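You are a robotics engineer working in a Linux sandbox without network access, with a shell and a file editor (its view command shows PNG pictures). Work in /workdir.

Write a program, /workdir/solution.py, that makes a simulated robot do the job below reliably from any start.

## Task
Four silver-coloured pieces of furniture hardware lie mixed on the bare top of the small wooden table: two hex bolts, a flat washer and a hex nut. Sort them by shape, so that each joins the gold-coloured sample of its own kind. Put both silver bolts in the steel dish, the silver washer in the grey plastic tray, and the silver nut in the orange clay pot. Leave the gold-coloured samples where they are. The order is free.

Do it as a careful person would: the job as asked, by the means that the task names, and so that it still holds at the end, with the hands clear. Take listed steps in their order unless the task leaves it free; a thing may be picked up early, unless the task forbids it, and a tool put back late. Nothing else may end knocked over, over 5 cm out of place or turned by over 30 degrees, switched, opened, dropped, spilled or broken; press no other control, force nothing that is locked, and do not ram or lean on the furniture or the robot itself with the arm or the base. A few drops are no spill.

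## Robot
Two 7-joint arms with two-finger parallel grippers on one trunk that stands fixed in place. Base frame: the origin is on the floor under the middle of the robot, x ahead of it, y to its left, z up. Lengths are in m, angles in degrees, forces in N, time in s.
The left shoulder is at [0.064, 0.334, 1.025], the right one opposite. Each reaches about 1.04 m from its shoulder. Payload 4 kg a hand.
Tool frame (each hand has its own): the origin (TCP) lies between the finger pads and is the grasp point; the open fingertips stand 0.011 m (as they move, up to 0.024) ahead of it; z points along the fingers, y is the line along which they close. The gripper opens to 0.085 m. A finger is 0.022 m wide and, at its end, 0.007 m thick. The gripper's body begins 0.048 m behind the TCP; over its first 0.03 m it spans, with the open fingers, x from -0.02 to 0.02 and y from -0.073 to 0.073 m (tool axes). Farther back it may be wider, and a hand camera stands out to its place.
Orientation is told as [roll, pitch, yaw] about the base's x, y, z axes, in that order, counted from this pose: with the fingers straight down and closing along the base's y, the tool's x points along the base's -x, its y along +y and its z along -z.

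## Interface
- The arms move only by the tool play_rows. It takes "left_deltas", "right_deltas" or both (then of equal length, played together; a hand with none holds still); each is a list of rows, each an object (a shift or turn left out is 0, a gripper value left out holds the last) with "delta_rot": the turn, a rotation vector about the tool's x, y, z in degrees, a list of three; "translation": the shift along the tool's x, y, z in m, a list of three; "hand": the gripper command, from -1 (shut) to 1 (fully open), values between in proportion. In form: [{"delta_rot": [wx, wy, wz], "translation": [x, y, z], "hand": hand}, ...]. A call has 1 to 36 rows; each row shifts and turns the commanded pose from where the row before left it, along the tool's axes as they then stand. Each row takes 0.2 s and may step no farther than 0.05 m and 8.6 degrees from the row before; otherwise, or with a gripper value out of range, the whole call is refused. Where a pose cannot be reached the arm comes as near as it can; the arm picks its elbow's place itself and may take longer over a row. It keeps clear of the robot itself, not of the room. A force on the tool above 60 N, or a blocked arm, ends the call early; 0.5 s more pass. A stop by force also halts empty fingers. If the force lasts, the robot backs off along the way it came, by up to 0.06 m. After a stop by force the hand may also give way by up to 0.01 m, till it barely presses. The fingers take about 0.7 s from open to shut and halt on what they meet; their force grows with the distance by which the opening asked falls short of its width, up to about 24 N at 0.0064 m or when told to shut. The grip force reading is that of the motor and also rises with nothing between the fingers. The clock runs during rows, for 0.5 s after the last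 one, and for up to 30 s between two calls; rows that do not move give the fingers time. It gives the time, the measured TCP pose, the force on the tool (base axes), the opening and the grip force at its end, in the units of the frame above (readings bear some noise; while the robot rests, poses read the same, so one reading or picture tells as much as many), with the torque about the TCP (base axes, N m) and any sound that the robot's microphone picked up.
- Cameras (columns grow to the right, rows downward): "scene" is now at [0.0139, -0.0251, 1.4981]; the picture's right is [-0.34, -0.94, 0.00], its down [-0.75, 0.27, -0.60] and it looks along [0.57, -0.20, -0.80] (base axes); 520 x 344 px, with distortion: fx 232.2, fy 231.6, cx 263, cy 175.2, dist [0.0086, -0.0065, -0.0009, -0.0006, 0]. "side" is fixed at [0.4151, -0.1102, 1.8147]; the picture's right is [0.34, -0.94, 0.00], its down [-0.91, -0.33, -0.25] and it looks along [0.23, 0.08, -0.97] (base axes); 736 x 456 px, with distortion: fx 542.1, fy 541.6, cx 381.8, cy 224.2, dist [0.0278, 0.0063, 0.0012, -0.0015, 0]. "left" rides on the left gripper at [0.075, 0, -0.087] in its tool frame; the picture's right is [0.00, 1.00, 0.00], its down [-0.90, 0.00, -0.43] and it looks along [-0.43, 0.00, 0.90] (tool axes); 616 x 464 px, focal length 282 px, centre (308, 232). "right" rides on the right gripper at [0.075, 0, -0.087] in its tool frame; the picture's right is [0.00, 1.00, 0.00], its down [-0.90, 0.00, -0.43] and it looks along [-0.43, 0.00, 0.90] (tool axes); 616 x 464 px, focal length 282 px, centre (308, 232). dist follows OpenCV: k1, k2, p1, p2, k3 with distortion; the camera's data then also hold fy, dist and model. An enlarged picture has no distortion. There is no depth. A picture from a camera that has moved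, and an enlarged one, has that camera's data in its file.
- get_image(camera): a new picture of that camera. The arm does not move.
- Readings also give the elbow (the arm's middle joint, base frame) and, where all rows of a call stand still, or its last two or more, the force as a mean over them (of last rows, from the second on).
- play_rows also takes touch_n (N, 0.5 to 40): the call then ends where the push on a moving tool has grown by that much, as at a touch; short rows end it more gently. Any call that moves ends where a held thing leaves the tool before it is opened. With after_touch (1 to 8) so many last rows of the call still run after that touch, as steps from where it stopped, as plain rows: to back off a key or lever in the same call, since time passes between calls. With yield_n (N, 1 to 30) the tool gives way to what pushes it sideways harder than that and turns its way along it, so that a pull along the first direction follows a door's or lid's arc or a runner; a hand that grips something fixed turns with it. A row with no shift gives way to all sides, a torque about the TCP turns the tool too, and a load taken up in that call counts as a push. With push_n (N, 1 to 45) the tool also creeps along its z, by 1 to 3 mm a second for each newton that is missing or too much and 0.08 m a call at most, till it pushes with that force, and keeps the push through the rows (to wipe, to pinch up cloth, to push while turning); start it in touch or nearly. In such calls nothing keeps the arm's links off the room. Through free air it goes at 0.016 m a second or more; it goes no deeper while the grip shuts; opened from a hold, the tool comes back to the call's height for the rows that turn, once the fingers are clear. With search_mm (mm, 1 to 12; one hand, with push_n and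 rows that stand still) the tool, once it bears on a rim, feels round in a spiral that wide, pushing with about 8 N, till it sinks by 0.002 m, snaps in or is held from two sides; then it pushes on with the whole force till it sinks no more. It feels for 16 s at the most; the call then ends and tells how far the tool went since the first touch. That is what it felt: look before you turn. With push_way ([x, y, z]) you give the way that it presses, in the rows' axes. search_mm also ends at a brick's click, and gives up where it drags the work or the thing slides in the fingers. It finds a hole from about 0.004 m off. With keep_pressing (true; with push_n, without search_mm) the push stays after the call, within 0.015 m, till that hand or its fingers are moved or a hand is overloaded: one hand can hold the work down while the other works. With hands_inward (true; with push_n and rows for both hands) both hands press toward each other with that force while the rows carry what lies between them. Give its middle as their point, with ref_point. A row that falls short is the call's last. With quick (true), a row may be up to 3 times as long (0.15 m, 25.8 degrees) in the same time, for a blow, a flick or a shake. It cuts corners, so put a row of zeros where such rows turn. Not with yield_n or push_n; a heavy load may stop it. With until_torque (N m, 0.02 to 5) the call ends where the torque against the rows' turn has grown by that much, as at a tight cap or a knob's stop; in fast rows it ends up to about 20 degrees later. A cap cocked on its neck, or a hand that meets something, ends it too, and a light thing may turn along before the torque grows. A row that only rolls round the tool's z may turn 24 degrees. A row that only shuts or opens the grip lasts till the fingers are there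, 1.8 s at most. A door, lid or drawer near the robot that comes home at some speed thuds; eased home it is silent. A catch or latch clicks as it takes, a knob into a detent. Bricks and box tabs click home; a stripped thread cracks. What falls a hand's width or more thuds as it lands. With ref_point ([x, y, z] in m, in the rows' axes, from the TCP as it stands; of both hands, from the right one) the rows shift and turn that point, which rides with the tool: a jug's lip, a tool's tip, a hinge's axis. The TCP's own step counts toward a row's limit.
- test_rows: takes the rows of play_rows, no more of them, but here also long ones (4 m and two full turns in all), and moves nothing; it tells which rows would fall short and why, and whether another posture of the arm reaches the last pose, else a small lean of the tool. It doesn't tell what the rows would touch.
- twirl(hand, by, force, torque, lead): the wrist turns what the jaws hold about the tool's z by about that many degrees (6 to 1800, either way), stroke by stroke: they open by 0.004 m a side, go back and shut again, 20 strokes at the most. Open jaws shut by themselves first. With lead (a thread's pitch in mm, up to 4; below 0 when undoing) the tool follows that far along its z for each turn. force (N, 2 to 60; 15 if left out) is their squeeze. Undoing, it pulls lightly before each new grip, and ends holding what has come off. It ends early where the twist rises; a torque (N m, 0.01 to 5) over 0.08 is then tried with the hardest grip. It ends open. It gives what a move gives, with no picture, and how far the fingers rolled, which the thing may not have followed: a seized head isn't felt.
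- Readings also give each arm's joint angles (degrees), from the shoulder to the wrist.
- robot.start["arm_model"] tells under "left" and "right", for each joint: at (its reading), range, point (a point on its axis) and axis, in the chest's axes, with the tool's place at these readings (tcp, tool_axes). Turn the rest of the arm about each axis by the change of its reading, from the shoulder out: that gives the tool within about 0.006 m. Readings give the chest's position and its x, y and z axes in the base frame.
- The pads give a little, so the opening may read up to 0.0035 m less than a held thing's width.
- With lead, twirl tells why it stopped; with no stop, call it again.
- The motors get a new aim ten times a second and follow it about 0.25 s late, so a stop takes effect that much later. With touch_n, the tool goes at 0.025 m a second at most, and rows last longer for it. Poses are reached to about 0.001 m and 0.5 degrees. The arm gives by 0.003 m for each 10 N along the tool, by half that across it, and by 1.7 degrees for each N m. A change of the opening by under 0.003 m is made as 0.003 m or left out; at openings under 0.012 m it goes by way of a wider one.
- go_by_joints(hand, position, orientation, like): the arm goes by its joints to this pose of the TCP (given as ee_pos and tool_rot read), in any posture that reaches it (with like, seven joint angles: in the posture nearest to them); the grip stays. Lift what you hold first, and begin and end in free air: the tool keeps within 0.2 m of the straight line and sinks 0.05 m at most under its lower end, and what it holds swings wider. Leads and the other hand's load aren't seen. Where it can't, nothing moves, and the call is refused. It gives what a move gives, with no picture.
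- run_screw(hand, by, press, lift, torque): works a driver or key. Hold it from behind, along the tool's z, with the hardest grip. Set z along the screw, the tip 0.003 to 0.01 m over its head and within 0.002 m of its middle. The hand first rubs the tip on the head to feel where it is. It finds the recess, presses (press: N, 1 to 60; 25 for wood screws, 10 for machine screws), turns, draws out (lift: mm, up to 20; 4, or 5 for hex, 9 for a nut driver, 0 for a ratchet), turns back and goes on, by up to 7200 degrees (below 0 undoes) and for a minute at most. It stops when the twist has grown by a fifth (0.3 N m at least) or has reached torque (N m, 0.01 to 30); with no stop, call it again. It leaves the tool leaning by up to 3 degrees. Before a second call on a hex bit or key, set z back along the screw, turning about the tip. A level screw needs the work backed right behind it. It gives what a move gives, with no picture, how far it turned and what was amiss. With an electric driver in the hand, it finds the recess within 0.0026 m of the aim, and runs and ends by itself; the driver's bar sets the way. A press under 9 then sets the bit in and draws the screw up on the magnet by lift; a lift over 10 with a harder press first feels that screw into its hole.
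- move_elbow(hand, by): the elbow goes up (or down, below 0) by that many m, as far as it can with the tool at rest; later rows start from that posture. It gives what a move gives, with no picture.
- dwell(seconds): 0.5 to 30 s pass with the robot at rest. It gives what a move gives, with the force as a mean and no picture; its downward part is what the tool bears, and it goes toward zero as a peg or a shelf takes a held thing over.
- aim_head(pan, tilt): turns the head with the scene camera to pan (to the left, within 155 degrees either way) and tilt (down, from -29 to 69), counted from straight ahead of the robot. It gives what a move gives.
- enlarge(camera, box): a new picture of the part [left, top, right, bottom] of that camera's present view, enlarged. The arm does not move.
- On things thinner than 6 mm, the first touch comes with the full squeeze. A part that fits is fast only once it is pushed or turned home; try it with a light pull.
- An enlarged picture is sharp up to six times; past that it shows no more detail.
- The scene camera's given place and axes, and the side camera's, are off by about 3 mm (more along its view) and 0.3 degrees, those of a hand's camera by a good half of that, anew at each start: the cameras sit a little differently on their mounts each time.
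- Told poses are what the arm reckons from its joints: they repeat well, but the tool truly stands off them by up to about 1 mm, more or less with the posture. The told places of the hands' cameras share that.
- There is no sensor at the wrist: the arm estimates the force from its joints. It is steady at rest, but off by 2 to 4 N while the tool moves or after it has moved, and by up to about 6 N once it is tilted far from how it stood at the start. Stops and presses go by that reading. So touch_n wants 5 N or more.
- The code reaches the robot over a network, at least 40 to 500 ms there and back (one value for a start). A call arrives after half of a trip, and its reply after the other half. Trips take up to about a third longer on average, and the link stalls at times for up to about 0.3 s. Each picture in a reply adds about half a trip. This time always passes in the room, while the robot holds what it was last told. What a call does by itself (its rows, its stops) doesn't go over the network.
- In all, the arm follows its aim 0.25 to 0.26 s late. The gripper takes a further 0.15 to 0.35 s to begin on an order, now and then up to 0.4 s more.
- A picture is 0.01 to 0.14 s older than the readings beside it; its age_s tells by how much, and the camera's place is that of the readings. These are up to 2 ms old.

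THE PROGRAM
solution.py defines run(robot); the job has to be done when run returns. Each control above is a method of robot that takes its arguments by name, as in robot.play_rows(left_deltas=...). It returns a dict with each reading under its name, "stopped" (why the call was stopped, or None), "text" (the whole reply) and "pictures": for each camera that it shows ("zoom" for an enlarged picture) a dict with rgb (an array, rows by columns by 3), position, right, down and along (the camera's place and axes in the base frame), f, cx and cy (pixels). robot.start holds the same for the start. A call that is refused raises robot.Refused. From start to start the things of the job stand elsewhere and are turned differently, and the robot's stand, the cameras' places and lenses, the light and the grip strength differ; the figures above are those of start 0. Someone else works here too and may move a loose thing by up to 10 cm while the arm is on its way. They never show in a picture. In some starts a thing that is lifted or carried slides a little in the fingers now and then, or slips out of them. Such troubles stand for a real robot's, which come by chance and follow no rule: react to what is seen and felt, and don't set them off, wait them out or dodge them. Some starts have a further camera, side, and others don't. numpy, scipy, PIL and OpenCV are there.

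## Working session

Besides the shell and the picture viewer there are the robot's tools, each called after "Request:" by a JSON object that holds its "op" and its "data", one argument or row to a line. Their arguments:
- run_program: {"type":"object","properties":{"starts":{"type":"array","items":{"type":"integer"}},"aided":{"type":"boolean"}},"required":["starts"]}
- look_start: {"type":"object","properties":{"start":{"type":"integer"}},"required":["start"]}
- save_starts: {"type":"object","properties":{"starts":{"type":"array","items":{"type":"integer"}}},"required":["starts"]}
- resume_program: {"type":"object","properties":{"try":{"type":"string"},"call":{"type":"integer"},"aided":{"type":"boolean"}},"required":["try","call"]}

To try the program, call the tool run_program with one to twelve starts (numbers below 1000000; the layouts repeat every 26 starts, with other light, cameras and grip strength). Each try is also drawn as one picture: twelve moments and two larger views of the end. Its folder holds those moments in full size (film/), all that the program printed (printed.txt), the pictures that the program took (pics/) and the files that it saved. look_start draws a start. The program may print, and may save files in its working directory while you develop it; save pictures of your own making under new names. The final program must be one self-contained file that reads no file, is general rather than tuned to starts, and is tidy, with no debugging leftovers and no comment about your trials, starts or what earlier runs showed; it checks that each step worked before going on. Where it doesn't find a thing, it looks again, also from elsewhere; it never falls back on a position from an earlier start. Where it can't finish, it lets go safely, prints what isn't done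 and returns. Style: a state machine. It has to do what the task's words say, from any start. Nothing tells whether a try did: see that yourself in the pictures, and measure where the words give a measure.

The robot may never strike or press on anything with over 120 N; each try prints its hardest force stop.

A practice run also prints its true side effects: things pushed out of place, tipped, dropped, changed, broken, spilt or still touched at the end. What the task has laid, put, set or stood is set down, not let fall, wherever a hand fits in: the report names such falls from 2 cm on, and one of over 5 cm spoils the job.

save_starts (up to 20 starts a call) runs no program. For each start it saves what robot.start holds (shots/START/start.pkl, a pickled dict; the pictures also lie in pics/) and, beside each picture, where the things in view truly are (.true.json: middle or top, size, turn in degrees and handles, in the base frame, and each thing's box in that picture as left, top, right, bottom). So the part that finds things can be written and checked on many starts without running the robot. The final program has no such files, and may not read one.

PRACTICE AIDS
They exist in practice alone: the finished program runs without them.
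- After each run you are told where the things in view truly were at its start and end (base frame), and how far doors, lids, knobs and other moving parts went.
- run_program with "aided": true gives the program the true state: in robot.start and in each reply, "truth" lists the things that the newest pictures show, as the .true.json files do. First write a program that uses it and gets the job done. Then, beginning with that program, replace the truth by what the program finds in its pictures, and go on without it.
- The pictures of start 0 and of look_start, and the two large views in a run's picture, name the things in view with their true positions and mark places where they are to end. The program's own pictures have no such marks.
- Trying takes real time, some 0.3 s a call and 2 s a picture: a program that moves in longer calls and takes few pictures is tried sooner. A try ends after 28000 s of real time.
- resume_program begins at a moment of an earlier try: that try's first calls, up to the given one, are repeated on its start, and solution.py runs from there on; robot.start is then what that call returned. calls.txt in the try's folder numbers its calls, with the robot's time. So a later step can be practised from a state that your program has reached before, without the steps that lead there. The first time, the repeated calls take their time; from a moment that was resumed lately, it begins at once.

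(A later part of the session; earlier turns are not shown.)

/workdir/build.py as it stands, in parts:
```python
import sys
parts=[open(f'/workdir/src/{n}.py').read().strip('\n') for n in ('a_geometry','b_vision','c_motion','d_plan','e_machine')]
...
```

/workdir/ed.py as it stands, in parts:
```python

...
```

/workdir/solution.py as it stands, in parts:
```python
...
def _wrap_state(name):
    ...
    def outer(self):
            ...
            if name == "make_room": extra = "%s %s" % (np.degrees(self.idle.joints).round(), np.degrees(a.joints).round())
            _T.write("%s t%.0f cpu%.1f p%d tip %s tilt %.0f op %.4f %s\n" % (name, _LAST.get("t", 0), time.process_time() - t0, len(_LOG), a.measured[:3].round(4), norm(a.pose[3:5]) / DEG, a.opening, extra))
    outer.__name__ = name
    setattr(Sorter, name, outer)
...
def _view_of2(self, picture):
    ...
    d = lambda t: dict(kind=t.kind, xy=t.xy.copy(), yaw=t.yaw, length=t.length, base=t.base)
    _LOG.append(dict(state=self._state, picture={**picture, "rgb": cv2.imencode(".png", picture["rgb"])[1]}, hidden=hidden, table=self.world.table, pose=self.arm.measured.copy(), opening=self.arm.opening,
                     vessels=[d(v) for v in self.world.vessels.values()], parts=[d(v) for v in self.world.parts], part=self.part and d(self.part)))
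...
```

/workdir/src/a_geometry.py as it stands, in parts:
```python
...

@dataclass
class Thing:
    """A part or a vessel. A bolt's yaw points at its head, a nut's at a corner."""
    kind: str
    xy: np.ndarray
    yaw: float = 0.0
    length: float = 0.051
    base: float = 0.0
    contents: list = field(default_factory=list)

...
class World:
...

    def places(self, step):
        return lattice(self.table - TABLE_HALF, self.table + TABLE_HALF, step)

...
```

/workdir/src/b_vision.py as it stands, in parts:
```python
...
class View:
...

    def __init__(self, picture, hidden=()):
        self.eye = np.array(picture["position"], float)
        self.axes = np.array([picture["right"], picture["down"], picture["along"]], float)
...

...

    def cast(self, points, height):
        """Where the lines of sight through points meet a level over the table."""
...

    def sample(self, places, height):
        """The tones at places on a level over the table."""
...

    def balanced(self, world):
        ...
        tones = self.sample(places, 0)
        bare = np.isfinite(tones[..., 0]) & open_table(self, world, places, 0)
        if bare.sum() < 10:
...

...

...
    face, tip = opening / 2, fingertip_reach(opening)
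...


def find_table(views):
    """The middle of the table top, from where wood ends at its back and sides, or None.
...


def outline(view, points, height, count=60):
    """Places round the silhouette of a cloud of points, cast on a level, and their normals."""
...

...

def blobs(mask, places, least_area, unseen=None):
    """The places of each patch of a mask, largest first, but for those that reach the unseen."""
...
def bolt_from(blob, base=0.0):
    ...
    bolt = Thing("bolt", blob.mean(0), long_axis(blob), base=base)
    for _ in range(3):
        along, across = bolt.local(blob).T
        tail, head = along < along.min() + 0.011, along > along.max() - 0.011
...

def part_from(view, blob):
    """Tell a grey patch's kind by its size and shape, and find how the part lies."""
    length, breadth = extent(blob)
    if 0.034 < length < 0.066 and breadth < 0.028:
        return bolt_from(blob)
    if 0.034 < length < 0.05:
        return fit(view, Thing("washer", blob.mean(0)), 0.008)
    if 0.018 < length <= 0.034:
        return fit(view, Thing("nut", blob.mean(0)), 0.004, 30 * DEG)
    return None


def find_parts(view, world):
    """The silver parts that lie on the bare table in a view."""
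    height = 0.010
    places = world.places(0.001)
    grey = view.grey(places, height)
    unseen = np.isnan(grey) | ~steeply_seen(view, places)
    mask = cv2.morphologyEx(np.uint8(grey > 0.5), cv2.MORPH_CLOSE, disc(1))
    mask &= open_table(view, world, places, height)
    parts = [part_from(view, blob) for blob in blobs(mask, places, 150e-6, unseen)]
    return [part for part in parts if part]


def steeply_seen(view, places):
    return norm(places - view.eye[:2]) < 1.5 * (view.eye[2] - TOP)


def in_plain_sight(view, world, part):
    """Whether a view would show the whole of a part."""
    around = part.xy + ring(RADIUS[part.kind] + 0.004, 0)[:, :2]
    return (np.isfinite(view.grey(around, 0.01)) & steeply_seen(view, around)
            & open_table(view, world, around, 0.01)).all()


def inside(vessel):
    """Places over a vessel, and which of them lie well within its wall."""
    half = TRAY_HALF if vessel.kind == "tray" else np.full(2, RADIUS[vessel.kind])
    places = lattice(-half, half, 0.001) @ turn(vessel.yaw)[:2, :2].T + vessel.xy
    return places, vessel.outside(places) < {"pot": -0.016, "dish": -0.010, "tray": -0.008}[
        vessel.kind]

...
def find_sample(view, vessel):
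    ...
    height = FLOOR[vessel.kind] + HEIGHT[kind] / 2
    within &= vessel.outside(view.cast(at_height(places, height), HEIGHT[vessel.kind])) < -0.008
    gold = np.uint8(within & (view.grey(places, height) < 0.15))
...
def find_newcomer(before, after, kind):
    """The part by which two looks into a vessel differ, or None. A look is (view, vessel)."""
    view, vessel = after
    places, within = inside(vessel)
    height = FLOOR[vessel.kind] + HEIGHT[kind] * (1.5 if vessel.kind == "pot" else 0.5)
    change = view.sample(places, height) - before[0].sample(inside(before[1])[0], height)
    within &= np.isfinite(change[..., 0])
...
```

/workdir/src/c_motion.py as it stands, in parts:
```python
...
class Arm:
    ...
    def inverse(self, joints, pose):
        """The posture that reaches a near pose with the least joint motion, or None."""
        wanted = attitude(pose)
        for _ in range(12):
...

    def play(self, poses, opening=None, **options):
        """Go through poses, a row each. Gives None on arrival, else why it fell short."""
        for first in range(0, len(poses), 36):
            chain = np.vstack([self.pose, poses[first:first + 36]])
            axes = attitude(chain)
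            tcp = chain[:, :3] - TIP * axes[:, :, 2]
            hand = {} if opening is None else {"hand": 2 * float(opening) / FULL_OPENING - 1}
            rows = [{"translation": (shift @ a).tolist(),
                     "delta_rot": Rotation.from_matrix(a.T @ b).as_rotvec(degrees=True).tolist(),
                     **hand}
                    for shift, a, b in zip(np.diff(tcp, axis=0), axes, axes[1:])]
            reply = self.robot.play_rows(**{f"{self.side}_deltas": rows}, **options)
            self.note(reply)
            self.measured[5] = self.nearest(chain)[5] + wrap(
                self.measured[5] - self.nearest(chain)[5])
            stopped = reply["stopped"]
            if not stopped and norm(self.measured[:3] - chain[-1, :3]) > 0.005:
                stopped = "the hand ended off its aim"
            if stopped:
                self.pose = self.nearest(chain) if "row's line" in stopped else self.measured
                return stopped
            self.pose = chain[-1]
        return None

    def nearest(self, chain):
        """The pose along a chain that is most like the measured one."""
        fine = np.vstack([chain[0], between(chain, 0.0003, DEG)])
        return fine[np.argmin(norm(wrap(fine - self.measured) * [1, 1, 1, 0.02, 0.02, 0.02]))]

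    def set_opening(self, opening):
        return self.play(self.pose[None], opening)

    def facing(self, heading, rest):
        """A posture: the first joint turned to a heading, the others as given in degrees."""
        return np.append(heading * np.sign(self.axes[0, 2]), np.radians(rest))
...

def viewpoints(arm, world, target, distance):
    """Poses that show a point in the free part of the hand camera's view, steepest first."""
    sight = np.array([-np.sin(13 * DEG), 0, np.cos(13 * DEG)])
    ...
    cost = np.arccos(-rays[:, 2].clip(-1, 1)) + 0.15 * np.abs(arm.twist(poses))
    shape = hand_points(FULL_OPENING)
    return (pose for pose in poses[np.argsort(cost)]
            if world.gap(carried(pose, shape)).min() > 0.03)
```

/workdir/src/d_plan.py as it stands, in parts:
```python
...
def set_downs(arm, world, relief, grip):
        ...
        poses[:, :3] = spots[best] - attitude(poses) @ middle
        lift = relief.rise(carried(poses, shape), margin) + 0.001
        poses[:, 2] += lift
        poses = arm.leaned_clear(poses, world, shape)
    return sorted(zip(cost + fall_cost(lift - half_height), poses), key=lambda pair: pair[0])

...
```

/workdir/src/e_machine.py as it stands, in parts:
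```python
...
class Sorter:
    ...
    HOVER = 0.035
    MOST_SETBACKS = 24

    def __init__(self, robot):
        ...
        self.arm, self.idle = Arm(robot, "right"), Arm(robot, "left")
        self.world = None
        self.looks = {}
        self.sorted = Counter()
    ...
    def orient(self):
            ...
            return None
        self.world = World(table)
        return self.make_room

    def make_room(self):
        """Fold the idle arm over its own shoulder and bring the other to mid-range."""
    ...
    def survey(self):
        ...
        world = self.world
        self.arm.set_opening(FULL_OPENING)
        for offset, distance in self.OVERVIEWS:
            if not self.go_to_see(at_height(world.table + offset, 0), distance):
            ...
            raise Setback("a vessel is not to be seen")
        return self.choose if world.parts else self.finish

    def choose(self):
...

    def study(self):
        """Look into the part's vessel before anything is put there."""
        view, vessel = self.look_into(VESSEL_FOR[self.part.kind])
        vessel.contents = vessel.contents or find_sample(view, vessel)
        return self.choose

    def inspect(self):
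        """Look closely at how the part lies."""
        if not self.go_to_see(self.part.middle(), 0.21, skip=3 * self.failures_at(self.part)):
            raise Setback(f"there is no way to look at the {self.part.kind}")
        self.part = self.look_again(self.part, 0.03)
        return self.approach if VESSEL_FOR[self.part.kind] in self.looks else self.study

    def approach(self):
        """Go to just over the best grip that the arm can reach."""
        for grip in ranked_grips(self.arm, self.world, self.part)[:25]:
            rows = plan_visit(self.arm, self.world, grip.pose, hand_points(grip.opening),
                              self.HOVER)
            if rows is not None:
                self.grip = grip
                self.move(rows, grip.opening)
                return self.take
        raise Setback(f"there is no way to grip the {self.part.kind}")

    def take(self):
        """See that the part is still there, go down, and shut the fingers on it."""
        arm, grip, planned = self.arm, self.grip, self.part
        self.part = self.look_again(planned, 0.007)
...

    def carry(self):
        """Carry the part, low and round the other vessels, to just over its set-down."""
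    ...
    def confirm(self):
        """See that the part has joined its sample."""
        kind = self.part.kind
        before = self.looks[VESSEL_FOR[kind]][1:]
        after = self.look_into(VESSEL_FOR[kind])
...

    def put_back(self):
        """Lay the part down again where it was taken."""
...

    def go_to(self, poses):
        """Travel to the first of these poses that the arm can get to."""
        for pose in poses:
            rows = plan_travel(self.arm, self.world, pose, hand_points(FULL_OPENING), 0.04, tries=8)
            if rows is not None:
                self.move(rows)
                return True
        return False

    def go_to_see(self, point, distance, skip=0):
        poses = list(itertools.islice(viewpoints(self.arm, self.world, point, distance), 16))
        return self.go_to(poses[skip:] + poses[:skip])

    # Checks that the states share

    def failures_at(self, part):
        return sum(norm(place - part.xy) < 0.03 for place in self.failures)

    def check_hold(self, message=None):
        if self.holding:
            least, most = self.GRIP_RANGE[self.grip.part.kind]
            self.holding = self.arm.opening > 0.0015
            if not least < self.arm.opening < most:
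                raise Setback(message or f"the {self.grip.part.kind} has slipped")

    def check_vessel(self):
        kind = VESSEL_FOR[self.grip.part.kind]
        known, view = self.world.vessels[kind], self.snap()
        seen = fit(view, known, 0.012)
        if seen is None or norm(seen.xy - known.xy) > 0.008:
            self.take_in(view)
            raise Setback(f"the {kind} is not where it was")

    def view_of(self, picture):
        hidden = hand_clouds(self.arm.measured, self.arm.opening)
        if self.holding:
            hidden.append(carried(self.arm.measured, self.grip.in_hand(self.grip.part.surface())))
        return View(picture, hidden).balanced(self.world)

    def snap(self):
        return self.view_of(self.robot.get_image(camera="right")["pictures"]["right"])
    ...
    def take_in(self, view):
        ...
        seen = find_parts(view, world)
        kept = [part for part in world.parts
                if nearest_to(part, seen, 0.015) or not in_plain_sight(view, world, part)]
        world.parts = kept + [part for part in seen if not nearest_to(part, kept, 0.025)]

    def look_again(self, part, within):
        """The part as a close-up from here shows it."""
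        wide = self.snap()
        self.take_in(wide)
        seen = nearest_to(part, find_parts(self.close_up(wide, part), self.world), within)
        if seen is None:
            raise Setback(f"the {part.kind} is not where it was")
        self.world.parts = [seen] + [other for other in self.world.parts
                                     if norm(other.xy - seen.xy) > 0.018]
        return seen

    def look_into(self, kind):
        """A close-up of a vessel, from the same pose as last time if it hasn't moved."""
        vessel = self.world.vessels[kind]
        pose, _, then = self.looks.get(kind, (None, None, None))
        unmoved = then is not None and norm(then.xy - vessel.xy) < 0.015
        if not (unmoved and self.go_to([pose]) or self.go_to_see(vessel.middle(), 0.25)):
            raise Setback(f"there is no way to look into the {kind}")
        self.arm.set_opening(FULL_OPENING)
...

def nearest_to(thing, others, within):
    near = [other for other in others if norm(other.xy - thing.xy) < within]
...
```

View /workdir/v/a.png

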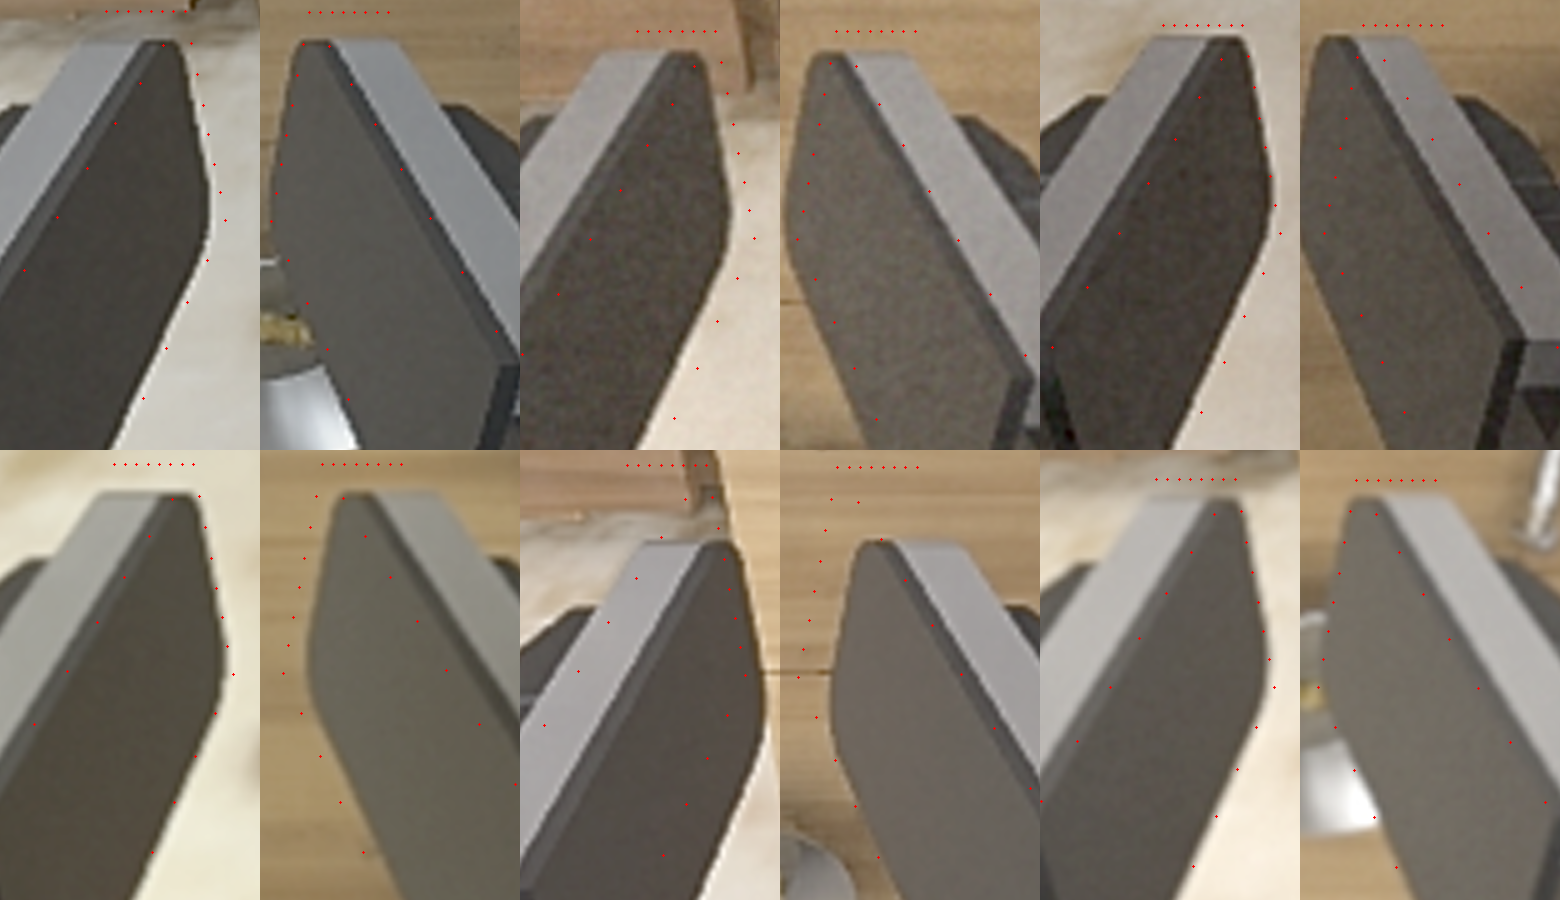

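```bash
cd /workdir && export OMP_NUM_THREADS=1 && python3 - <<'EOF'
from ed import *
sub(V,"def find_table(views):",'''def mounting_error(view, pose, opening):
    """How far the hand camera sits from its told place, in tool axes, judged by where the
    edges of the finger pads show in its picture."""
    face, tip = opening / 2, fingertip_reach(opening)
    near, far, back, root = PAD_HALF, -PAD_HALF, face + 0.0072, tip - 0.030
    edges = np.array([((near - 0.003, face, tip), (far + 0.003, face, tip)),
                      ((near - 0.0006, face, tip - 0.0006), (near - 0.0006, back, tip - 0.0006)),
                      ((far, face, tip - 0.003), (far, face, root)),
                      ((near, back, tip - 0.003), (near, back, root))])
    edges = np.vstack([edges, edges * [1, -1, 1]])
    points = np.linspace(edges[:, 0], edges[:, 1], 10)
    along = np.diff(view.project(carried(pose, edges)), axis=1)[:, 0]
    across = 1.5 * along[:, ::-1] * [1, -1] / norm(along)[:, None]
    error = np.zeros(3)
    for span, count in ((0.008, 17), (0.0012, 9)):
        trials = error + combinations(*[np.linspace(-span, span, count)] * 3)
        pixels = view.project(carried(pose, points - trials[:, None, None]))
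        sides = [read_off(view.tones, (pixels + side).reshape(len(trials), -1, 2))
                 for side in (across, -across)]
        error = trials[np.argmax(np.sqrt(norm(sides[0] - sides[1])).mean(1))]
    return error


def find_table(views):''')
EOF
cat > dbg.py <<'EOF'
from offline import *
E=[];D=[]
for n in range(40):
    r=R(); r.start=s=load(n); arm=Arm(r,'right'); p=s['pictures']['right']; W=true_world(n); t0=time.time()
    e=mounting_error(View(p),arm.pose,arm.opening); E.append(e); t1=time.time()
    out=[]
    for k in (0,1):
        w=World(W.table); w.vessels=W.vessels
        v=View({**p,'position':p['position']+k*attitude(arm.pose)@e},hand_clouds(arm.pose,.085)).balanced(w)
        d=[q.xy-t.xy for q in find_parts(v,w) for t in W.parts if q.kind==t.kind!='bolt' and norm(q.xy-t.xy)<.015]
        out.append(np.mean(d,0)*1000 if d else np.full(2,np.nan))
    D.append(out); print(n,(e*1000).round(1),np.round(out,1).tolist(),end='\n' if n%2 else '   ')
print(np.mean(E,0),np.std(E,0),np.nanmean(D,0),np.nanstd(D,0),t1-t0)
EOF
python3 dbg.py
```

```text
0 [1.  0.7 1. ] [[0.3, 0.0], [-1.2, 0.5]]   1 [2. 2. 0.] [[1.4, -3.2], [-0.6, -1.2]]
2 [ 0.3 -1.3  0.4] [[-0.1, 1.7], [-0.7, 0.4]]   3 [0.4 1.7 0.6] [[1.6, -4.7], [0.7, -3.2]]
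4 [-0.3  0.   1.6] [[-0.2, 0.4], [-0.8, 0.5]]   5 [ 0.3  1.3 -1. ] [[-3.1, -1.1], [-2.8, 0.2]]
6 [0.3 0.  0.3] [[-0.7, -0.9], [-1.4, -0.9]]   7 [-2.3  0.4  1.9] [[-3.7, 2.0], [-3.1, 1.9]]
8 [-1.7  1.   1.7] [[-2.1, -0.9], [-1.3, 0.2]]   9 [-2.3  1.3  4.4] [[-0.3, 0.2], [-0.7, -0.1]]
10 [-1.  -0.3  2.3] [[-1.7, 0.5], [-3.0, 0.9]]   11 [-0.7  1.   3. ] [[-0.2, -1.1], [-1.4, -0.2]]
12 [ 2.3  2.  -3.6] [[0.6, -5.9], [-0.4, -1.5]]   13 [ 0.7  2.3 -1.4] [[-1.7, -1.4], [-1.3, 0.6]]
14 [0.7 1.7 0.3] [[-0.1, -1.3], [-1.0, 0.3]]   15 [-0.7 -2.3  2.1] [[-0.1, 2.5], [-0.7, 0.3]]
16 [-0.7 -1.  -0.6] [[-0.7, 0.6], [0.2, -0.2]]   17 [ 0.7 -0.3 -0.4] [[-2.4, -0.0], [-3.0, -0.2]]
18 [1.3 0.  2.3] [[1.7, 1.7], [-1.0, 1.6]]   19 [-0.3 -0.7  2.7] [[-0.1, -0.2], [-0.9, -1.2]]
20 [-1.3 -2.   2.9] [[-1.3, 4.3], [-1.7, 0.7]]   21 [-2.7  0.7  3.7] [[-3.5, 0.2], [-1.1, 0.7]]
22 [ 1.6  1.3 -3.6] [[-1.3, -4.2], [-0.7, -1.2]]   23 [ 4.7 -2.3  2. ] [[3.9, 4.7], [-2.9, 2.9]]
24 [1. 1. 2.] [[3.7, -0.1], [0.9, 0.3]]   25 [ 0.  -0.7 -0.7] [[-3.4, -1.5], [-3.0, -2.1]]
26 [ 0.  -0.3 -1. ] [[-1.5, -1.0], [-0.9, -0.7]]   27 [-0.6  1.7  1.9] [[0.3, -2.8], [-0.7, -1.0]]
28 [0.7 0.3 1.6] [[0.5, -1.1], [-0.8, -1.4]]   29 [0.7 0.6 3. ] [[-1.6, 3.7], [-5.1, 3.3]]
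30 [-1.   1.3  1.4] [[0.2, -0.4], [0.5, 0.9]]   31 [ 1.4  1.7 -2.1] [[-0.7, -0.7], [-0.6, 1.2]]
32 [ 2.  -0.7  0.7] [[-0.0, 2.1], [-2.6, 1.3]]   33 [-1.7  1.6  3.1] [[-1.8, -2.3], [-2.2, -1.3]]
34 [0.3 1.7 4.7] [[2.2, 1.5], [-0.3, 0.7]]   35 [2.  1.7 1.6] [[1.9, -1.4], [-0.9, 0.3]]
36 [-0.3 -0.6  4. ] [[-0.3, 1.7], [-3.8, 1.3]]   37 [1.  0.3 2. ] [[1.4, -1.7], [-1.0, -1.4]]
38 [ 1.4 -2.   0.6] [[0.2, 1.5], [-1.4, -0.9]]   39 [-0.3  0.7  1.6] [[-0.0, -0.8], [-0.8, -0.7]]
[0.0002225 0.0003875 0.001175 ] [0.00142364 0.00124984 0.00191295] [[-0.31942551 -0.24152668]
 [-1.34020527  0.03413667]] [[1.73839537 2.20905449]
 [1.22257257 1.27453978]] 0.055135250091552734
```

```bash
cd /workdir && export OMP_NUM_THREADS=1 && cp -r src src_bak1 && python3 - <<'EOF'
from ed import *
# ---- vision
sub(V,"""    face, tip = opening / 2, fingertip_reach(opening)
    near, far""","""    face, tip = opening / 2, fingertip_reach(opening) - 0.0014
    near, far""")
sub(V,"""    def __init__(self, picture, hidden=()):
        self.eye = np.array(picture["position"], float)""","""    def __init__(self, picture, hidden=(), shift=0.0):
        self.eye = np.array(picture["position"], float) + shift""")
cut(V,"    def cast(self, points, height):","    def sample(","")
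sub(V,"open_table(self, world, places, 0)","open_table(self.eye, world, places, 0)")
cut(V,"def outline(","def blobs(",'''def cast(eye, points, height):
    """Where the lines of sight through points meet a level over the table."""
    rays = points - eye
    return eye[:2] + rays[..., :2] * (TOP + height - eye[2]) / np.minimum(rays[..., 2:], -1e-3)


def outline(eye, points, height, count=60):
    """Places round the silhouette of a cloud of points, cast on a level, and their normals."""
    corners = cv2.convexHull(np.float32(cast(eye, points, height)))[:, 0]
    sides = np.roll(corners, -1, 0) - corners
    way = np.cumsum([0, *norm(sides)])
    marks = (np.arange(count) + 0.5) * way[-1] / count
    index = np.searchsorted(way, marks) - 1
    along = sides[index] / norm(sides[index])[:, None]
    return corners[index] + along * (marks - way[index])[:, None], along[:, ::-1] * [1, -1]


def open_table(eye, world, places, height, border=0.004):
    """Which places are seen against the table top, and not before or behind a vessel."""
    free = world.off_table(cast(eye, at_height(places, height), 0)) < -border
    for vessel in world.vessels.values():
        body = np.vstack([SILHOUETTE[vessel.kind], ring(0.042 * (vessel.kind == "dish"), 0)])
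        rim, normals = outline(eye, vessel.place(body), height, 30)
        near = ((places > rim.min(0) - 0.02) & (places < rim.max(0) + 0.02)).all(-1)
        free[near] &= (places[near] @ normals.T - (rim * normals).sum(1)).max(-1) > 0.004
    return free


def edge_strengths(view, thing, blur, shifts=np.zeros((1, 2))):
    """How sharply the thing's colour ends along its outline, for each shift of the thing."""
    colour = view.red if thing.kind == "pot" else view.grey
    height = thing.base + HEIGHT[thing.kind]
    blur = max(blur, 1.5 * norm(thing.middle() - view.eye) / view.focal[0])
    depths = np.linspace(-2.25, 2.25, 10)
    weights = -depths * np.exp(-depths ** 2 / 2)
    rim, normals = outline(view.eye, thing.place(SILHOUETTE[thing.kind]), height)
    probes = rim[:, None] + normals[:, None] * depths[:, None] * blur + shifts[:, None, None]
    return (colour(probes, height) @ weights).clip(0) / weights.clip(0).sum()


def fit(view, thing, span, swing=0.0):
    """Shift and turn a thing until its outline lies on the picture's edges.
    Gives None if too little of the outline is in view or has an edge under it."""
    while span > 0.0004:
        shifts = lattice((-span, -span), (span, span), span / 3).reshape(-1, 2)
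        trials = []
        for yaw in thing.yaw + np.unique(np.linspace(-swing, swing, 7)):
            turned = replace(thing, yaw=yaw)
            edges = edge_strengths(view, turned, max(span / 3, 0.0012), shifts)
            scores = np.nan_to_num(edges, nan=0.3).mean(1)
            best = np.argmax(scores)
            trials.append((scores[best], replace(turned, xy=thing.xy + shifts[best]), edges[best]))
        _, thing, edges = max(trials, key=lambda trial: trial[0])
        span, swing = span / 2, swing / 2
    shown = np.isfinite(edges)
    return thing if shown.mean() > 0.35 and (edges[shown] > 0.25).mean() > 0.6 else None


def seen_gone(view, thing):
    """Whether a view shows that a thing is no longer where it was, even if it shows only some
    of that place."""
    if thing.kind in FLOOR:
        signs, needed = edge_strengths(view, thing, 0.003)[0], 0.4
    else:
        crest = {"bolt": np.linspace((-0.016, 0, 0.011), (0.012, 0, 0.011), 24),
                 "washer": ring(0.0145, HEIGHT["washer"]), "nut": ring(0.0095, HEIGHT["nut"])}
        points = thing.place(crest[thing.kind])
        signs, needed = view.grey(points[:, :2], points[0, 2] - TOP), 0.7
    signs = signs[np.isfinite(signs)]
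    return len(signs) >= 12 and (signs > 0.25).mean() < needed


''')
cut(V,"def part_from(","def inside(",'''def part_from(view, blob):
    """Tell a grey patch's kind by its size and shape, and find how the part lies."""
    length, breadth = extent(blob)
    if length > 0.066 or breadth < 0.005:
        return None
    if length > 0.033 and breadth < 0.028:
        return bolt_from(blob)
    if length > 0.033:
        guess = Thing("washer", blob.mean(0))
        return fit(view, guess, 0.008) or guess
    guess = Thing("nut", blob.mean(0))
    return fit(view, guess, 0.004, 30 * DEG) or guess


def find_parts(view, world):
    """The silver parts that lie on the bare table in a view."""
    height = 0.010
    places = world.places(0.001)
    grey = view.grey(places, height)
    unseen = np.isnan(grey) | ~steeply_seen(view.eye, places)
    mask = cv2.morphologyEx(np.uint8(grey > 0.5), cv2.MORPH_CLOSE, disc(1))
    # Near an edge of the table, long straight runs of grey are the room behind it.
    runs = sum(cv2.morphologyEx(np.uint8(~(grey < 0.35)), cv2.MORPH_OPEN, np.ones(line))
               for line in ((1, 65), (65, 1)))
    room = cv2.dilate(runs, disc(1)) > 0
    room &= ~open_table(view.eye, world, places, height, 0.012)
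    mask &= open_table(view.eye, world, places, height, -0.002) & ~room
    parts = [part_from(view, blob) for blob in blobs(mask, places, 130e-6, unseen)]
    return [part for part in parts if part and world.off_table(part.xy) < -0.004]


def steeply_seen(eye, places):
    return norm(places - eye[:2]) < 1.5 * (eye[2] - TOP)


def surroundings(part):
    return part.xy + ring(RADIUS[part.kind] + 0.003, 0)[:, :2]


def share_in_sight(eye, world, part):
    """How much of a part's surroundings shows from a place, clear of the vessels."""
    around = surroundings(part)
    return (steeply_seen(eye, around) & open_table(eye, world, around, 0.01, -0.05)).mean()


''')
sub(V,"vessel.outside(view.cast(at_height(places, height), HEIGHT[vessel.kind])) < -0.008","vessel.outside(\n        cast(view.eye, at_height(places, height), HEIGHT[vessel.kind])) < -0.008")
sub(V,'''    return places, vessel.outside(places) < {"pot": -0.016, "dish": -0.010, "tray": -0.008}[
        vessel.kind]''','''    return places, vessel.outside(places) < (-0.016 if vessel.kind == "pot" else -0.009)''')
# ---- motion
cut(M,"    def play(self, poses","    def nearest(",'''    def play(self, poses, opening=None, **options):
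        """Go through poses, a row each. Gives None on arrival, else why it fell short."""
        for first in range(0, len(poses), 36):
            stopped = self.play_call(poses[first:first + 36], opening, options)
            if stopped:
                return stopped
        for lag in (0.0015, 0.003, 0.003):
            if norm(self.measured[:3] - self.pose[:3]) > lag:
                self.play_call([self.pose], None, {})
        if norm(self.measured[:3] - self.pose[:3]) > 0.006:
            self.pose = self.measured
            return "the hand ended off its aim"
        return None

    def play_call(self, poses, opening, options):
        chain = np.vstack([self.pose, poses])
        axes = attitude(chain)
        tcp = chain[:, :3] - TIP * axes[:, :, 2]
        hand = {} if opening is None else {"hand": 2 * float(opening) / FULL_OPENING - 1}
        rows = [{"translation": (shift @ a).tolist(),
                 "delta_rot": Rotation.from_matrix(a.T @ b).as_rotvec(degrees=True).tolist(),
                 **hand}
                for shift, a, b in zip(np.diff(tcp, axis=0), axes, axes[1:])]
        reply = self.robot.play_rows(**{f"{self.side}_deltas": rows}, **options)
        self.note(reply)
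        stopped, reached = reply["stopped"], self.nearest(chain)
        self.measured[5] = reached[5] + wrap(self.measured[5] - reached[5])
        if not stopped:
            self.pose = chain[-1]
        else:
            self.pose = reached if "row's line" in stopped else self.measured
        return stopped

''')
sub(M,"""        return self.play(self.pose[None], opening)
""",'''        if abs(self.opening - opening) > 0.002:
            self.play([self.pose], opening)

    def lift_elbow(self):
        """Undo the sideways drift of the elbow that long runs of rows leave behind."""
        if abs(self.joints[2]) > 25 * DEG:
            self.note(self.robot.move_elbow(hand=self.side, by=0.2))
''')
sub(M,"def viewpoints(arm, world, target, distance):\n    \"\"\"Poses that show a point in the free part of the hand camera's view, steepest first.\"\"\"","def viewpoints(arm, world, target, distance, part=None):\n    \"\"\"Poses that show a point in the free part of the hand camera's view. The steepest come\n    first, and those from which no vessel hides the part.\"\"\"")
sub(M,"""    shape = hand_points(FULL_OPENING)
    return (pose for""","""    if part and min(vessel.outside(part.xy) for vessel in world.vessels.values()) < 0.1:
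        eyes, index = np.unique(np.round((target - distance * rays) / 0.025) * 0.025,
                                axis=0, return_inverse=True)
        cost -= 2 * np.array([share_in_sight(eye, world, part) for eye in eyes])[index.ravel()]
    shape = hand_points(FULL_OPENING)
    return (pose for""")
# ---- plan
sub(P,"lift = relief.rise(carried(poses, shape), margin) + 0.001","lift = relief.rise(carried(poses, shape), margin) + spare")
sub(P,"    for _ in range(3):\n        poses[:, :3]","    spare = 0.006 if grip.part.kind == \"washer\" else 0.001  # it may tip between the pads\n    for _ in range(3):\n        poses[:, :3]")
sub(P,"cost + fall_cost(lift - half_height)","cost + fall_cost(lift - half_height - spare)")
# ---- machine
sub(S,"        self.world = None\n","        self.world = self.camera_error = None\n")
sub(S,"""        self.world = World(table)
""","""        self.world = World(table)
        self.camera_error = mounting_error(View(self.robot.start["pictures"]["right"]),
                                           self.arm.pose, self.arm.opening)
""")
sub(S,"        return View(picture, hidden).balanced(self.world)","        shift = attitude(self.arm.measured) @ self.camera_error\n        return View(picture, hidden, shift).balanced(self.world)")
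cut(S,"    def inspect(self):","    def approach(self):",'''    def inspect(self):
        """Look closely at what the part is and how it lies."""
        world, part = self.world, self.part
        if not self.go_to_see(part.middle(), 0.21, part):
            raise Setback(f"there is no way to look at the {part.kind}")
        wide = self.snap()
        self.take_in(wide)
        seen = nearest_to(part, find_parts(self.close_up(wide, part), world), 0.03)
        world.forget(part)
        if seen is None:
            raise Setback(f"no {part.kind} is where one was seen")
        world.forget(seen)
        world.parts.append(seen)
        self.part = seen
        return self.approach if VESSEL_FOR[seen.kind] in self.looks else self.study

''')
cut(S,"        arm, grip, planned = self.arm","    def carry(self):",'''        arm, grip, part = self.arm, self.grip, self.part
        view = self.snap()
        if seen_gone(view, part):
            self.world.forget(part)
            self.take_in(view)
            raise Setback(f"the {part.kind} is not where it was")
        self.descend(grip.pose, hand_points(grip.opening), 0.003)
        if grip.sink > 0.0015:
            arm.set_opening(grip.width + Grip.SNUG)
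            self.descend(raised(arm.pose, -grip.sink), hand_points(grip.width), grip.sink)
        if part.kind == "washer":
            self.feel_for_table()
        arm.set_opening(0.0)
        self.holding = True
        self.check_hold(f"the fingers missed the {part.kind}")
        self.world.forget(part)
        grip.width = arm.opening
        return self.carry

''')
sub(G,"    def places(self, step):",'''    def forget(self, part):
        self.parts = [other for other in self.parts if norm(other.xy - part.xy) > 0.015]

    def places(self, step):''')
cut(S,"    def study(self):","    def inspect(self):",'''    def study(self):
        """Look into the part's vessel before anything is put there."""
        vessel = self.home()
        look = self.looks[vessel.kind] = self.look_into(vessel)
        vessel.contents = find_sample(look.view, vessel)
        return self.choose

''')
cut(S,"        kind = self.part.kind\n        before =","    def put_back(self):",'''        kind, vessel = self.part.kind, self.home()
        look = self.look_into(vessel)
        newcomer = find_newcomer(self.looks[vessel.kind], look, kind)
        if newcomer is None:
            raise Setback(f"the {kind} is not to be seen in the {vessel.kind}")
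        self.looks[vessel.kind] = look
        vessel.contents.append(newcomer)
        self.sorted[kind] += 1
        self.grip = None
        print(f"A {kind} is in the {vessel.kind}.")
        return self.choose

    def recover(self):
        """Get clear and begin again from what is seen and felt now."""
        if not self.ready:
            return self.make_room
        if self.part:
            self.failures.append(self.part.xy)
        if not self.holding:
            self.arm.set_opening(max(self.arm.opening, 0.013))
        self.rise()
        given_up = self.setbacks >= self.MOST_SETBACKS
        if self.holding:
            again = self.good_hold() and self.failures_at(self.part) % 3 and not given_up
            return self.carry if again else self.put_back
        return self.finish if given_up else self.survey

''')
sub(S,"""        return self.choose if world.parts else self.finish
""","""        if self.grip and missing[self.grip.part.kind]:
            self.part, self.grip = self.grip.part, None
            return self.confirm
        return self.choose if world.parts else self.finish
""")
sub(S,"""places while anything is missing.\"\"\"""","""places while anything is missing.
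        A part that left the fingers and is not on the table is looked for in its vessel.\"\"\"""")
cut(S,"    def go_to(self, poses):","    def view_of(",'''    def go_to(self, poses):
        """Travel, with the fingers opening wide, to the first of these poses that the arm
        can get to."""
        self.arm.lift_elbow()
        for pose in poses:
            rows = plan_travel(self.arm, self.world, pose, hand_points(FULL_OPENING), 0.04, tries=8)
            if rows is not None:
                self.move(rows, FULL_OPENING)
                return True
        return False

    def go_to_see(self, point, distance, part=None):
        """Go where the camera shows a point; after trouble with a part, to another such place."""
        poses = viewpoints(self.arm, self.world, point, distance, part)
        poses = list(itertools.islice(poses, 24))
        skip = 5 * self.failures_at(part) if part else 0
        return self.go_to(poses[skip:] + poses[:skip])

    # Checks that the states share

    def home(self):
        return self.world.vessels[VESSEL_FOR[self.part.kind]]

    def failures_at(self, part):
        return sum(norm(place - part.xy) < 0.03 for place in self.failures)

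    def good_hold(self):
        least, most = self.GRIP_RANGE[self.part.kind]
        return least < self.arm.opening < most

    def check_hold(self, message=None):
        if self.holding and not self.good_hold():
            self.holding = self.arm.opening > 0.0015
            raise Setback(message or f"the {self.part.kind} has slipped")

    def check_vessel(self):
        view = self.snap()
        if seen_gone(view, self.home()):
            self.take_in(view)
            raise Setback(f"the {self.home().kind} is not where it was")

''')
cut(S,"        kept = [part for part in world.parts","def nearest_to(",'''        kept = [part for part in world.parts
                if nearest_to(part, seen, 0.015) or share_in_sight(view.eye, world, part) < 1
                or np.isnan(view.grey(surroundings(part), 0.01)).any()]
        world.parts = kept + [part for part in seen if not nearest_to(part, kept, 0.025)]

    def look_into(self, vessel):
        """A close look at a vessel, from the same pose as last time if it hasn't moved."""
        last = self.looks.get(vessel.kind)
        unmoved = last and norm(last.vessel.xy - vessel.xy) < 0.015
        if not (unmoved and self.go_to([last.pose]) or self.go_to_see(vessel.middle(), 0.25)):
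            raise Setback(f"there is no way to look into the {vessel.kind}")
        wide = self.snap()
        self.take_in(wide)
        view = self.close_up(wide, vessel)
        seen = fit(view, vessel, 0.012, 4 * DEG if vessel.kind == "tray" else 0.0)
        if seen is None:
            raise Setback(f"the {vessel.kind} is not where it was")
        vessel.move_to(seen)
        return Look(self.arm.pose, view, seen)


''')
sub(S,"MOST_SETBACKS = 24","MOST_SETBACKS = 14")
sub(S,"        self.arm.set_opening(FULL_OPENING)\n        for offset","        for offset")
sub(V,"def inside(vessel):",'''@dataclass
class Look:
    """A view into a vessel, the hand's pose for it, and the vessel as it stood."""
    pose: np.ndarray
    view: View
    vessel: Thing


def inside(vessel):''')
sub(V,""" or None. A look is (view, vessel).\"\"\"
    view, vessel = after""",""" or None.\"\"\"
    view, vessel = after.view, after.vessel""")
sub(V,"before[0].sample(inside(before[1])[0], height)","before.view.sample(inside(before.vessel)[0], height)")
sub('dev.txt','tilt %.0f op %.4f %s\\n"','tilt %.0f j3 %.0f op %.4f %s\\n"')
sub('dev.txt','/ DEG, a.opening, extra','/ DEG, a.joints[2] / DEG, a.opening, extra')
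sub('dev.txt','picture={**picture,','picture={**picture, "position": picture["position"] + attitude(self.arm.measured) @ self.camera_error,')
EOF
python3 build.py dev; python3 tv.py | cut -d'|' -f3 | paste - - | cut -c1-150
```

```text
1574 lines
 P6 D6 T6 w5 n6/-1 b6/-3 b7/2 0.80	 P1 D3 T0 w2 n2/-5 b2/1 b1/3 b320/110 0.68
 P2 D3 T4 w2 n2/1 b2/1 b1/1 0.79	 P4 D5 T2 w3 b3/-2 n3/-0 b2/1 0.81
 P1 D2 T2 w2 n3/2 b3/1 b4/175 0.75	 P5 D3 T3 w4 b4/3 n4/0 b5/-0 0.82
 P4 D7 T3 w3 n3/-3 b4/6 b2/1 0.76	 P4 D5 T2 w4 n4/4 b3/2 b4/-1 0.77
 P5 D5 T6 w5 n5/1 b6/1 b6/1 0.75	 P6 D8 T5 w5 b4/4 n6/5 b5/-2 0.79
 P3 D1 T3 w1 n3/0 b1/1 b2/-2 0.76	 P1 D2 T1 w1 n1/4 b3/4 b1/2 0.73
 P6 D4 T6 w6 n6/0 b7/1 b7/-1 b162/1 0.80	 P1 D3 T1 w1 n3/2 b1/4 b1/-0 0.78
 P0 D2 T1 w1 n1/-2 b2/7 b1/-5 0.75	 P3 D3 T2 w2 n2/-0 b2/-1 b0/1 0.72
 P1 D3 T2 w1 n2/-1 b2/-1 0.65	 P6 D9 T7 w7 n7/1 b6/2 b7/-0 b168/-69 0.66
 P3 D5 T4 w3 b2/1 n3/1 b1/3 0.70	 P2 D3 T2 w1 w!!159 n1/2 b2/-1 b2/4 0.76
 P2 D3 T3 w3 n3/-3 b4/2 b3/-0 0.73	 P6 D6 T8 w6 n5/-1 b6/1 b5/-1 0.77
 P2 D5 T3 w4 n2/-0 b2/-0 n!!7/7 0.78	 P2 D3 T3 w2 n3/0 b3/1 b1/0 0.73
 P7 D4 T5 w6 n6/2 b7/3 b5/-0 b!!60/132 0.72	 P4 D5 T3 w3 n3/-3 b3/-3 b4/-2 0.73
 P1 D2 T3 w2 n2/-1 b2/-1 b2/5 b101/-116 0.69	 P3 D5 T5 w4 b5/-0 b3/1 n3/3 0.67
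 P2 D1 T3 w2 n3/1 b1/1 b4/0 b330/138 b48/172 0.65	 P2 D5 T2 w1 b1/8 n1/5 b1/-1 b!!57/-70 0.79
 P3 D3 T6 w4 n6/6 b4/3 b4/171 0.77	 P3 D3 T3 w2 n2/0 b2/-2 b2/4 0.83
 P6 D5 T4 w5 n4/-0 b4/4 b4/2 0.76	 P3 D3 T3 w2 b2/4 n3/0 b3/-7 0.85
 P5 D4 T2 w4 b4/7 b4/3 n4/-3 b!!103/112 0.83	 P1 D3 T2 w2 n3/5 b1/5 b2/-1 0.90
 P1 D2 T2 w2 n3/2 b1/-2 b3/-0 0.88	 P2 D2 T2 w2 n2/1 b3/3 b2/-1 0.91
 P5 D7 T5 w6 n6/-3 b3/0 b6/-4 0.92	 P2 D3 T1 w2 n3/-5 b2/2 b2/-1 0.82
```

Request:
{"op": "run_program", "data": {
  "starts": [7,16]
}}

```text
start 7: the program ran to its end; ended at 376 s after 211 calls; force stops 0; side effects: none; picture: runs/007_start7/film.png
truly, at the start (base frame, m): hex bolt middle [0.646, 0.044, 0.81], turned 8.0 degrees; steel parts dish middle [0.749, -0.08, 0.816], turned -90.0 degrees; hex bolt middle [0.548, 0.052, 0.808], turned -135.0 degrees; flat washer middle [0.569, -0.157, 0.801], turned 99.0 degrees; mini paint tray middle [0.779, -0.29, 0.817], turned -90.0 degrees; hex nut middle [0.684, -0.191, 0.806], turned -129.0 degrees; clay pot middle [0.749, 0.06, 0.839], turned -90.0 degrees; furnace service switch middle [0.262, 0.265, 0.865], turned to 25.0 degrees (shut -25.0, open 25.0); hex nut middle [0.749, 0.06, 0.811], turned -90.0 degrees; furnace mode dial middle [0.3, 0.41, 0.86], turned to 0.0 degrees (shut 0.0, open 120.0); hex bolt middle [0.749, -0.08, 0.814], turned -90.0 degrees
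truly, at the end (base frame, m): hex bolt middle [0.771, -0.079, 0.814], turned -89.0 degrees; steel parts dish middle [0.749, -0.08, 0.816], turned -90.0 degrees; hex bolt middle [0.728, -0.074, 0.812], turned 85.0 degrees; flat washer middle [0.757, -0.289, 0.804], turned -56.0 degrees; mini paint tray middle [0.779, -0.29, 0.817], turned -90.0 degrees; hex nut middle [0.74, 0.064, 0.824], turned -179.0 degrees; clay pot middle [0.747, 0.06, 0.839], turned -91.0 degrees; gas alarm test key middle [0.962, -0.13, 1.23], slid to -0.0 (shut 0.0, open 0.004); hex bolt middle [0.749, -0.08, 0.814], turned -90.0 degrees; flat washer middle [0.819, -0.29, 0.804], turned -90.0 degrees; hex nut middle [0.749, 0.059, 0.811], turned -90.0 degrees
truly, parts that move: furnace service switch turns from -25 (shut) to 25 (open) degrees: 25 at the start, 25 to 25 on the way, 25 at the end; furnace mode dial turns from 0 (shut) to 120 (open) degrees: 0 at the start, 0 to 0 on the way, 0 at the end; gas alarm test key slides from 0 (shut) to 4 (open) mm: -0 at the start, -0 to -0 on the way, -0 at the end
A washer is in the tray.
study: the dish is not where it was
A nut is in the pot.
inspect: no bolt is where one was seen
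inspect: no bolt is where one was seen
take: the bolt is not where it was
A bolt is in the dish.
confirm: the dish is not where it was
confirm: the dish is not where it was
Not done: 1 bolt not seen in the dish.

start 16: the program ran to its end; ended at 257 s after 136 calls; force stops 0; side effects: none; picture: runs/007_start16/film.png
truly, at the start (base frame, m): hex bolt middle [0.271, 0.114, 0.81], turned 101.0 degrees; steel parts dish middle [0.53, 0.125, 0.816], turned -90.0 degrees; hex bolt middle [0.359, -0.027, 0.808], turned 15.0 degrees; flat washer middle [0.407, -0.081, 0.801], turned 65.0 degrees; mini paint tray middle [0.56, -0.085, 0.817], turned -90.0 degrees; hex nut middle [0.58, 0.013, 0.806], turned 107.0 degrees; clay pot middle [0.53, 0.265, 0.839], turned -90.0 degrees; flat washer middle [0.6, -0.085, 0.804], turned -90.0 degrees; gas alarm test key middle [0.712, 0.17, 1.23], slid to -0.0 (shut 0.0, open 0.004); hex bolt middle [0.53, 0.125, 0.814], turned -90.0 degrees; hex nut middle [0.53, 0.265, 0.811], turned -90.0 degrees
truly, at the end (base frame, m): hex bolt middle [0.271, 0.114, 0.81], turned 101.0 degrees; steel parts dish middle [0.53, 0.125, 0.816], turned -90.0 degrees; hex bolt middle [0.359, -0.027, 0.808], turned 15.0 degrees; flat washer middle [0.539, -0.085, 0.804], turned -77.0 degrees; mini paint tray middle [0.56, -0.085, 0.817], turned -90.0 degrees; hex nut middle [0.527, 0.264, 0.824], turned 105.0 degrees; clay pot middle [0.529, 0.265, 0.839], turned -91.0 degrees; gas alarm test key middle [0.712, 0.17, 1.23], slid to -0.0 (shut 0.0, open 0.004); hex bolt middle [0.53, 0.125, 0.814], turned -90.0 degrees; hex nut middle [0.529, 0.265, 0.811], turned -92.0 degrees
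truly, parts that move: gas alarm test key slides from 0 (shut) to 4 (open) mm: -0 at the start, -0 to -0 on the way, -0 at the end
study: the dish is not where it was
A washer is in the tray.
study: the dish is not where it was
study: the dish is not where it was
take: the nut is not where it was
A nut is in the pot.
study: the dish is not where it was
study: the dish is not where it was
study: the dish is not where it was
study: the dish is not where it was
study: the dish is not where it was
study: the dish is not where it was
study: the dish is not where it was
study: the dish is not where it was
study: the dish is not where it was
study: the dish is not where it was
Not done: 2 bolt not seen in the dish.
```

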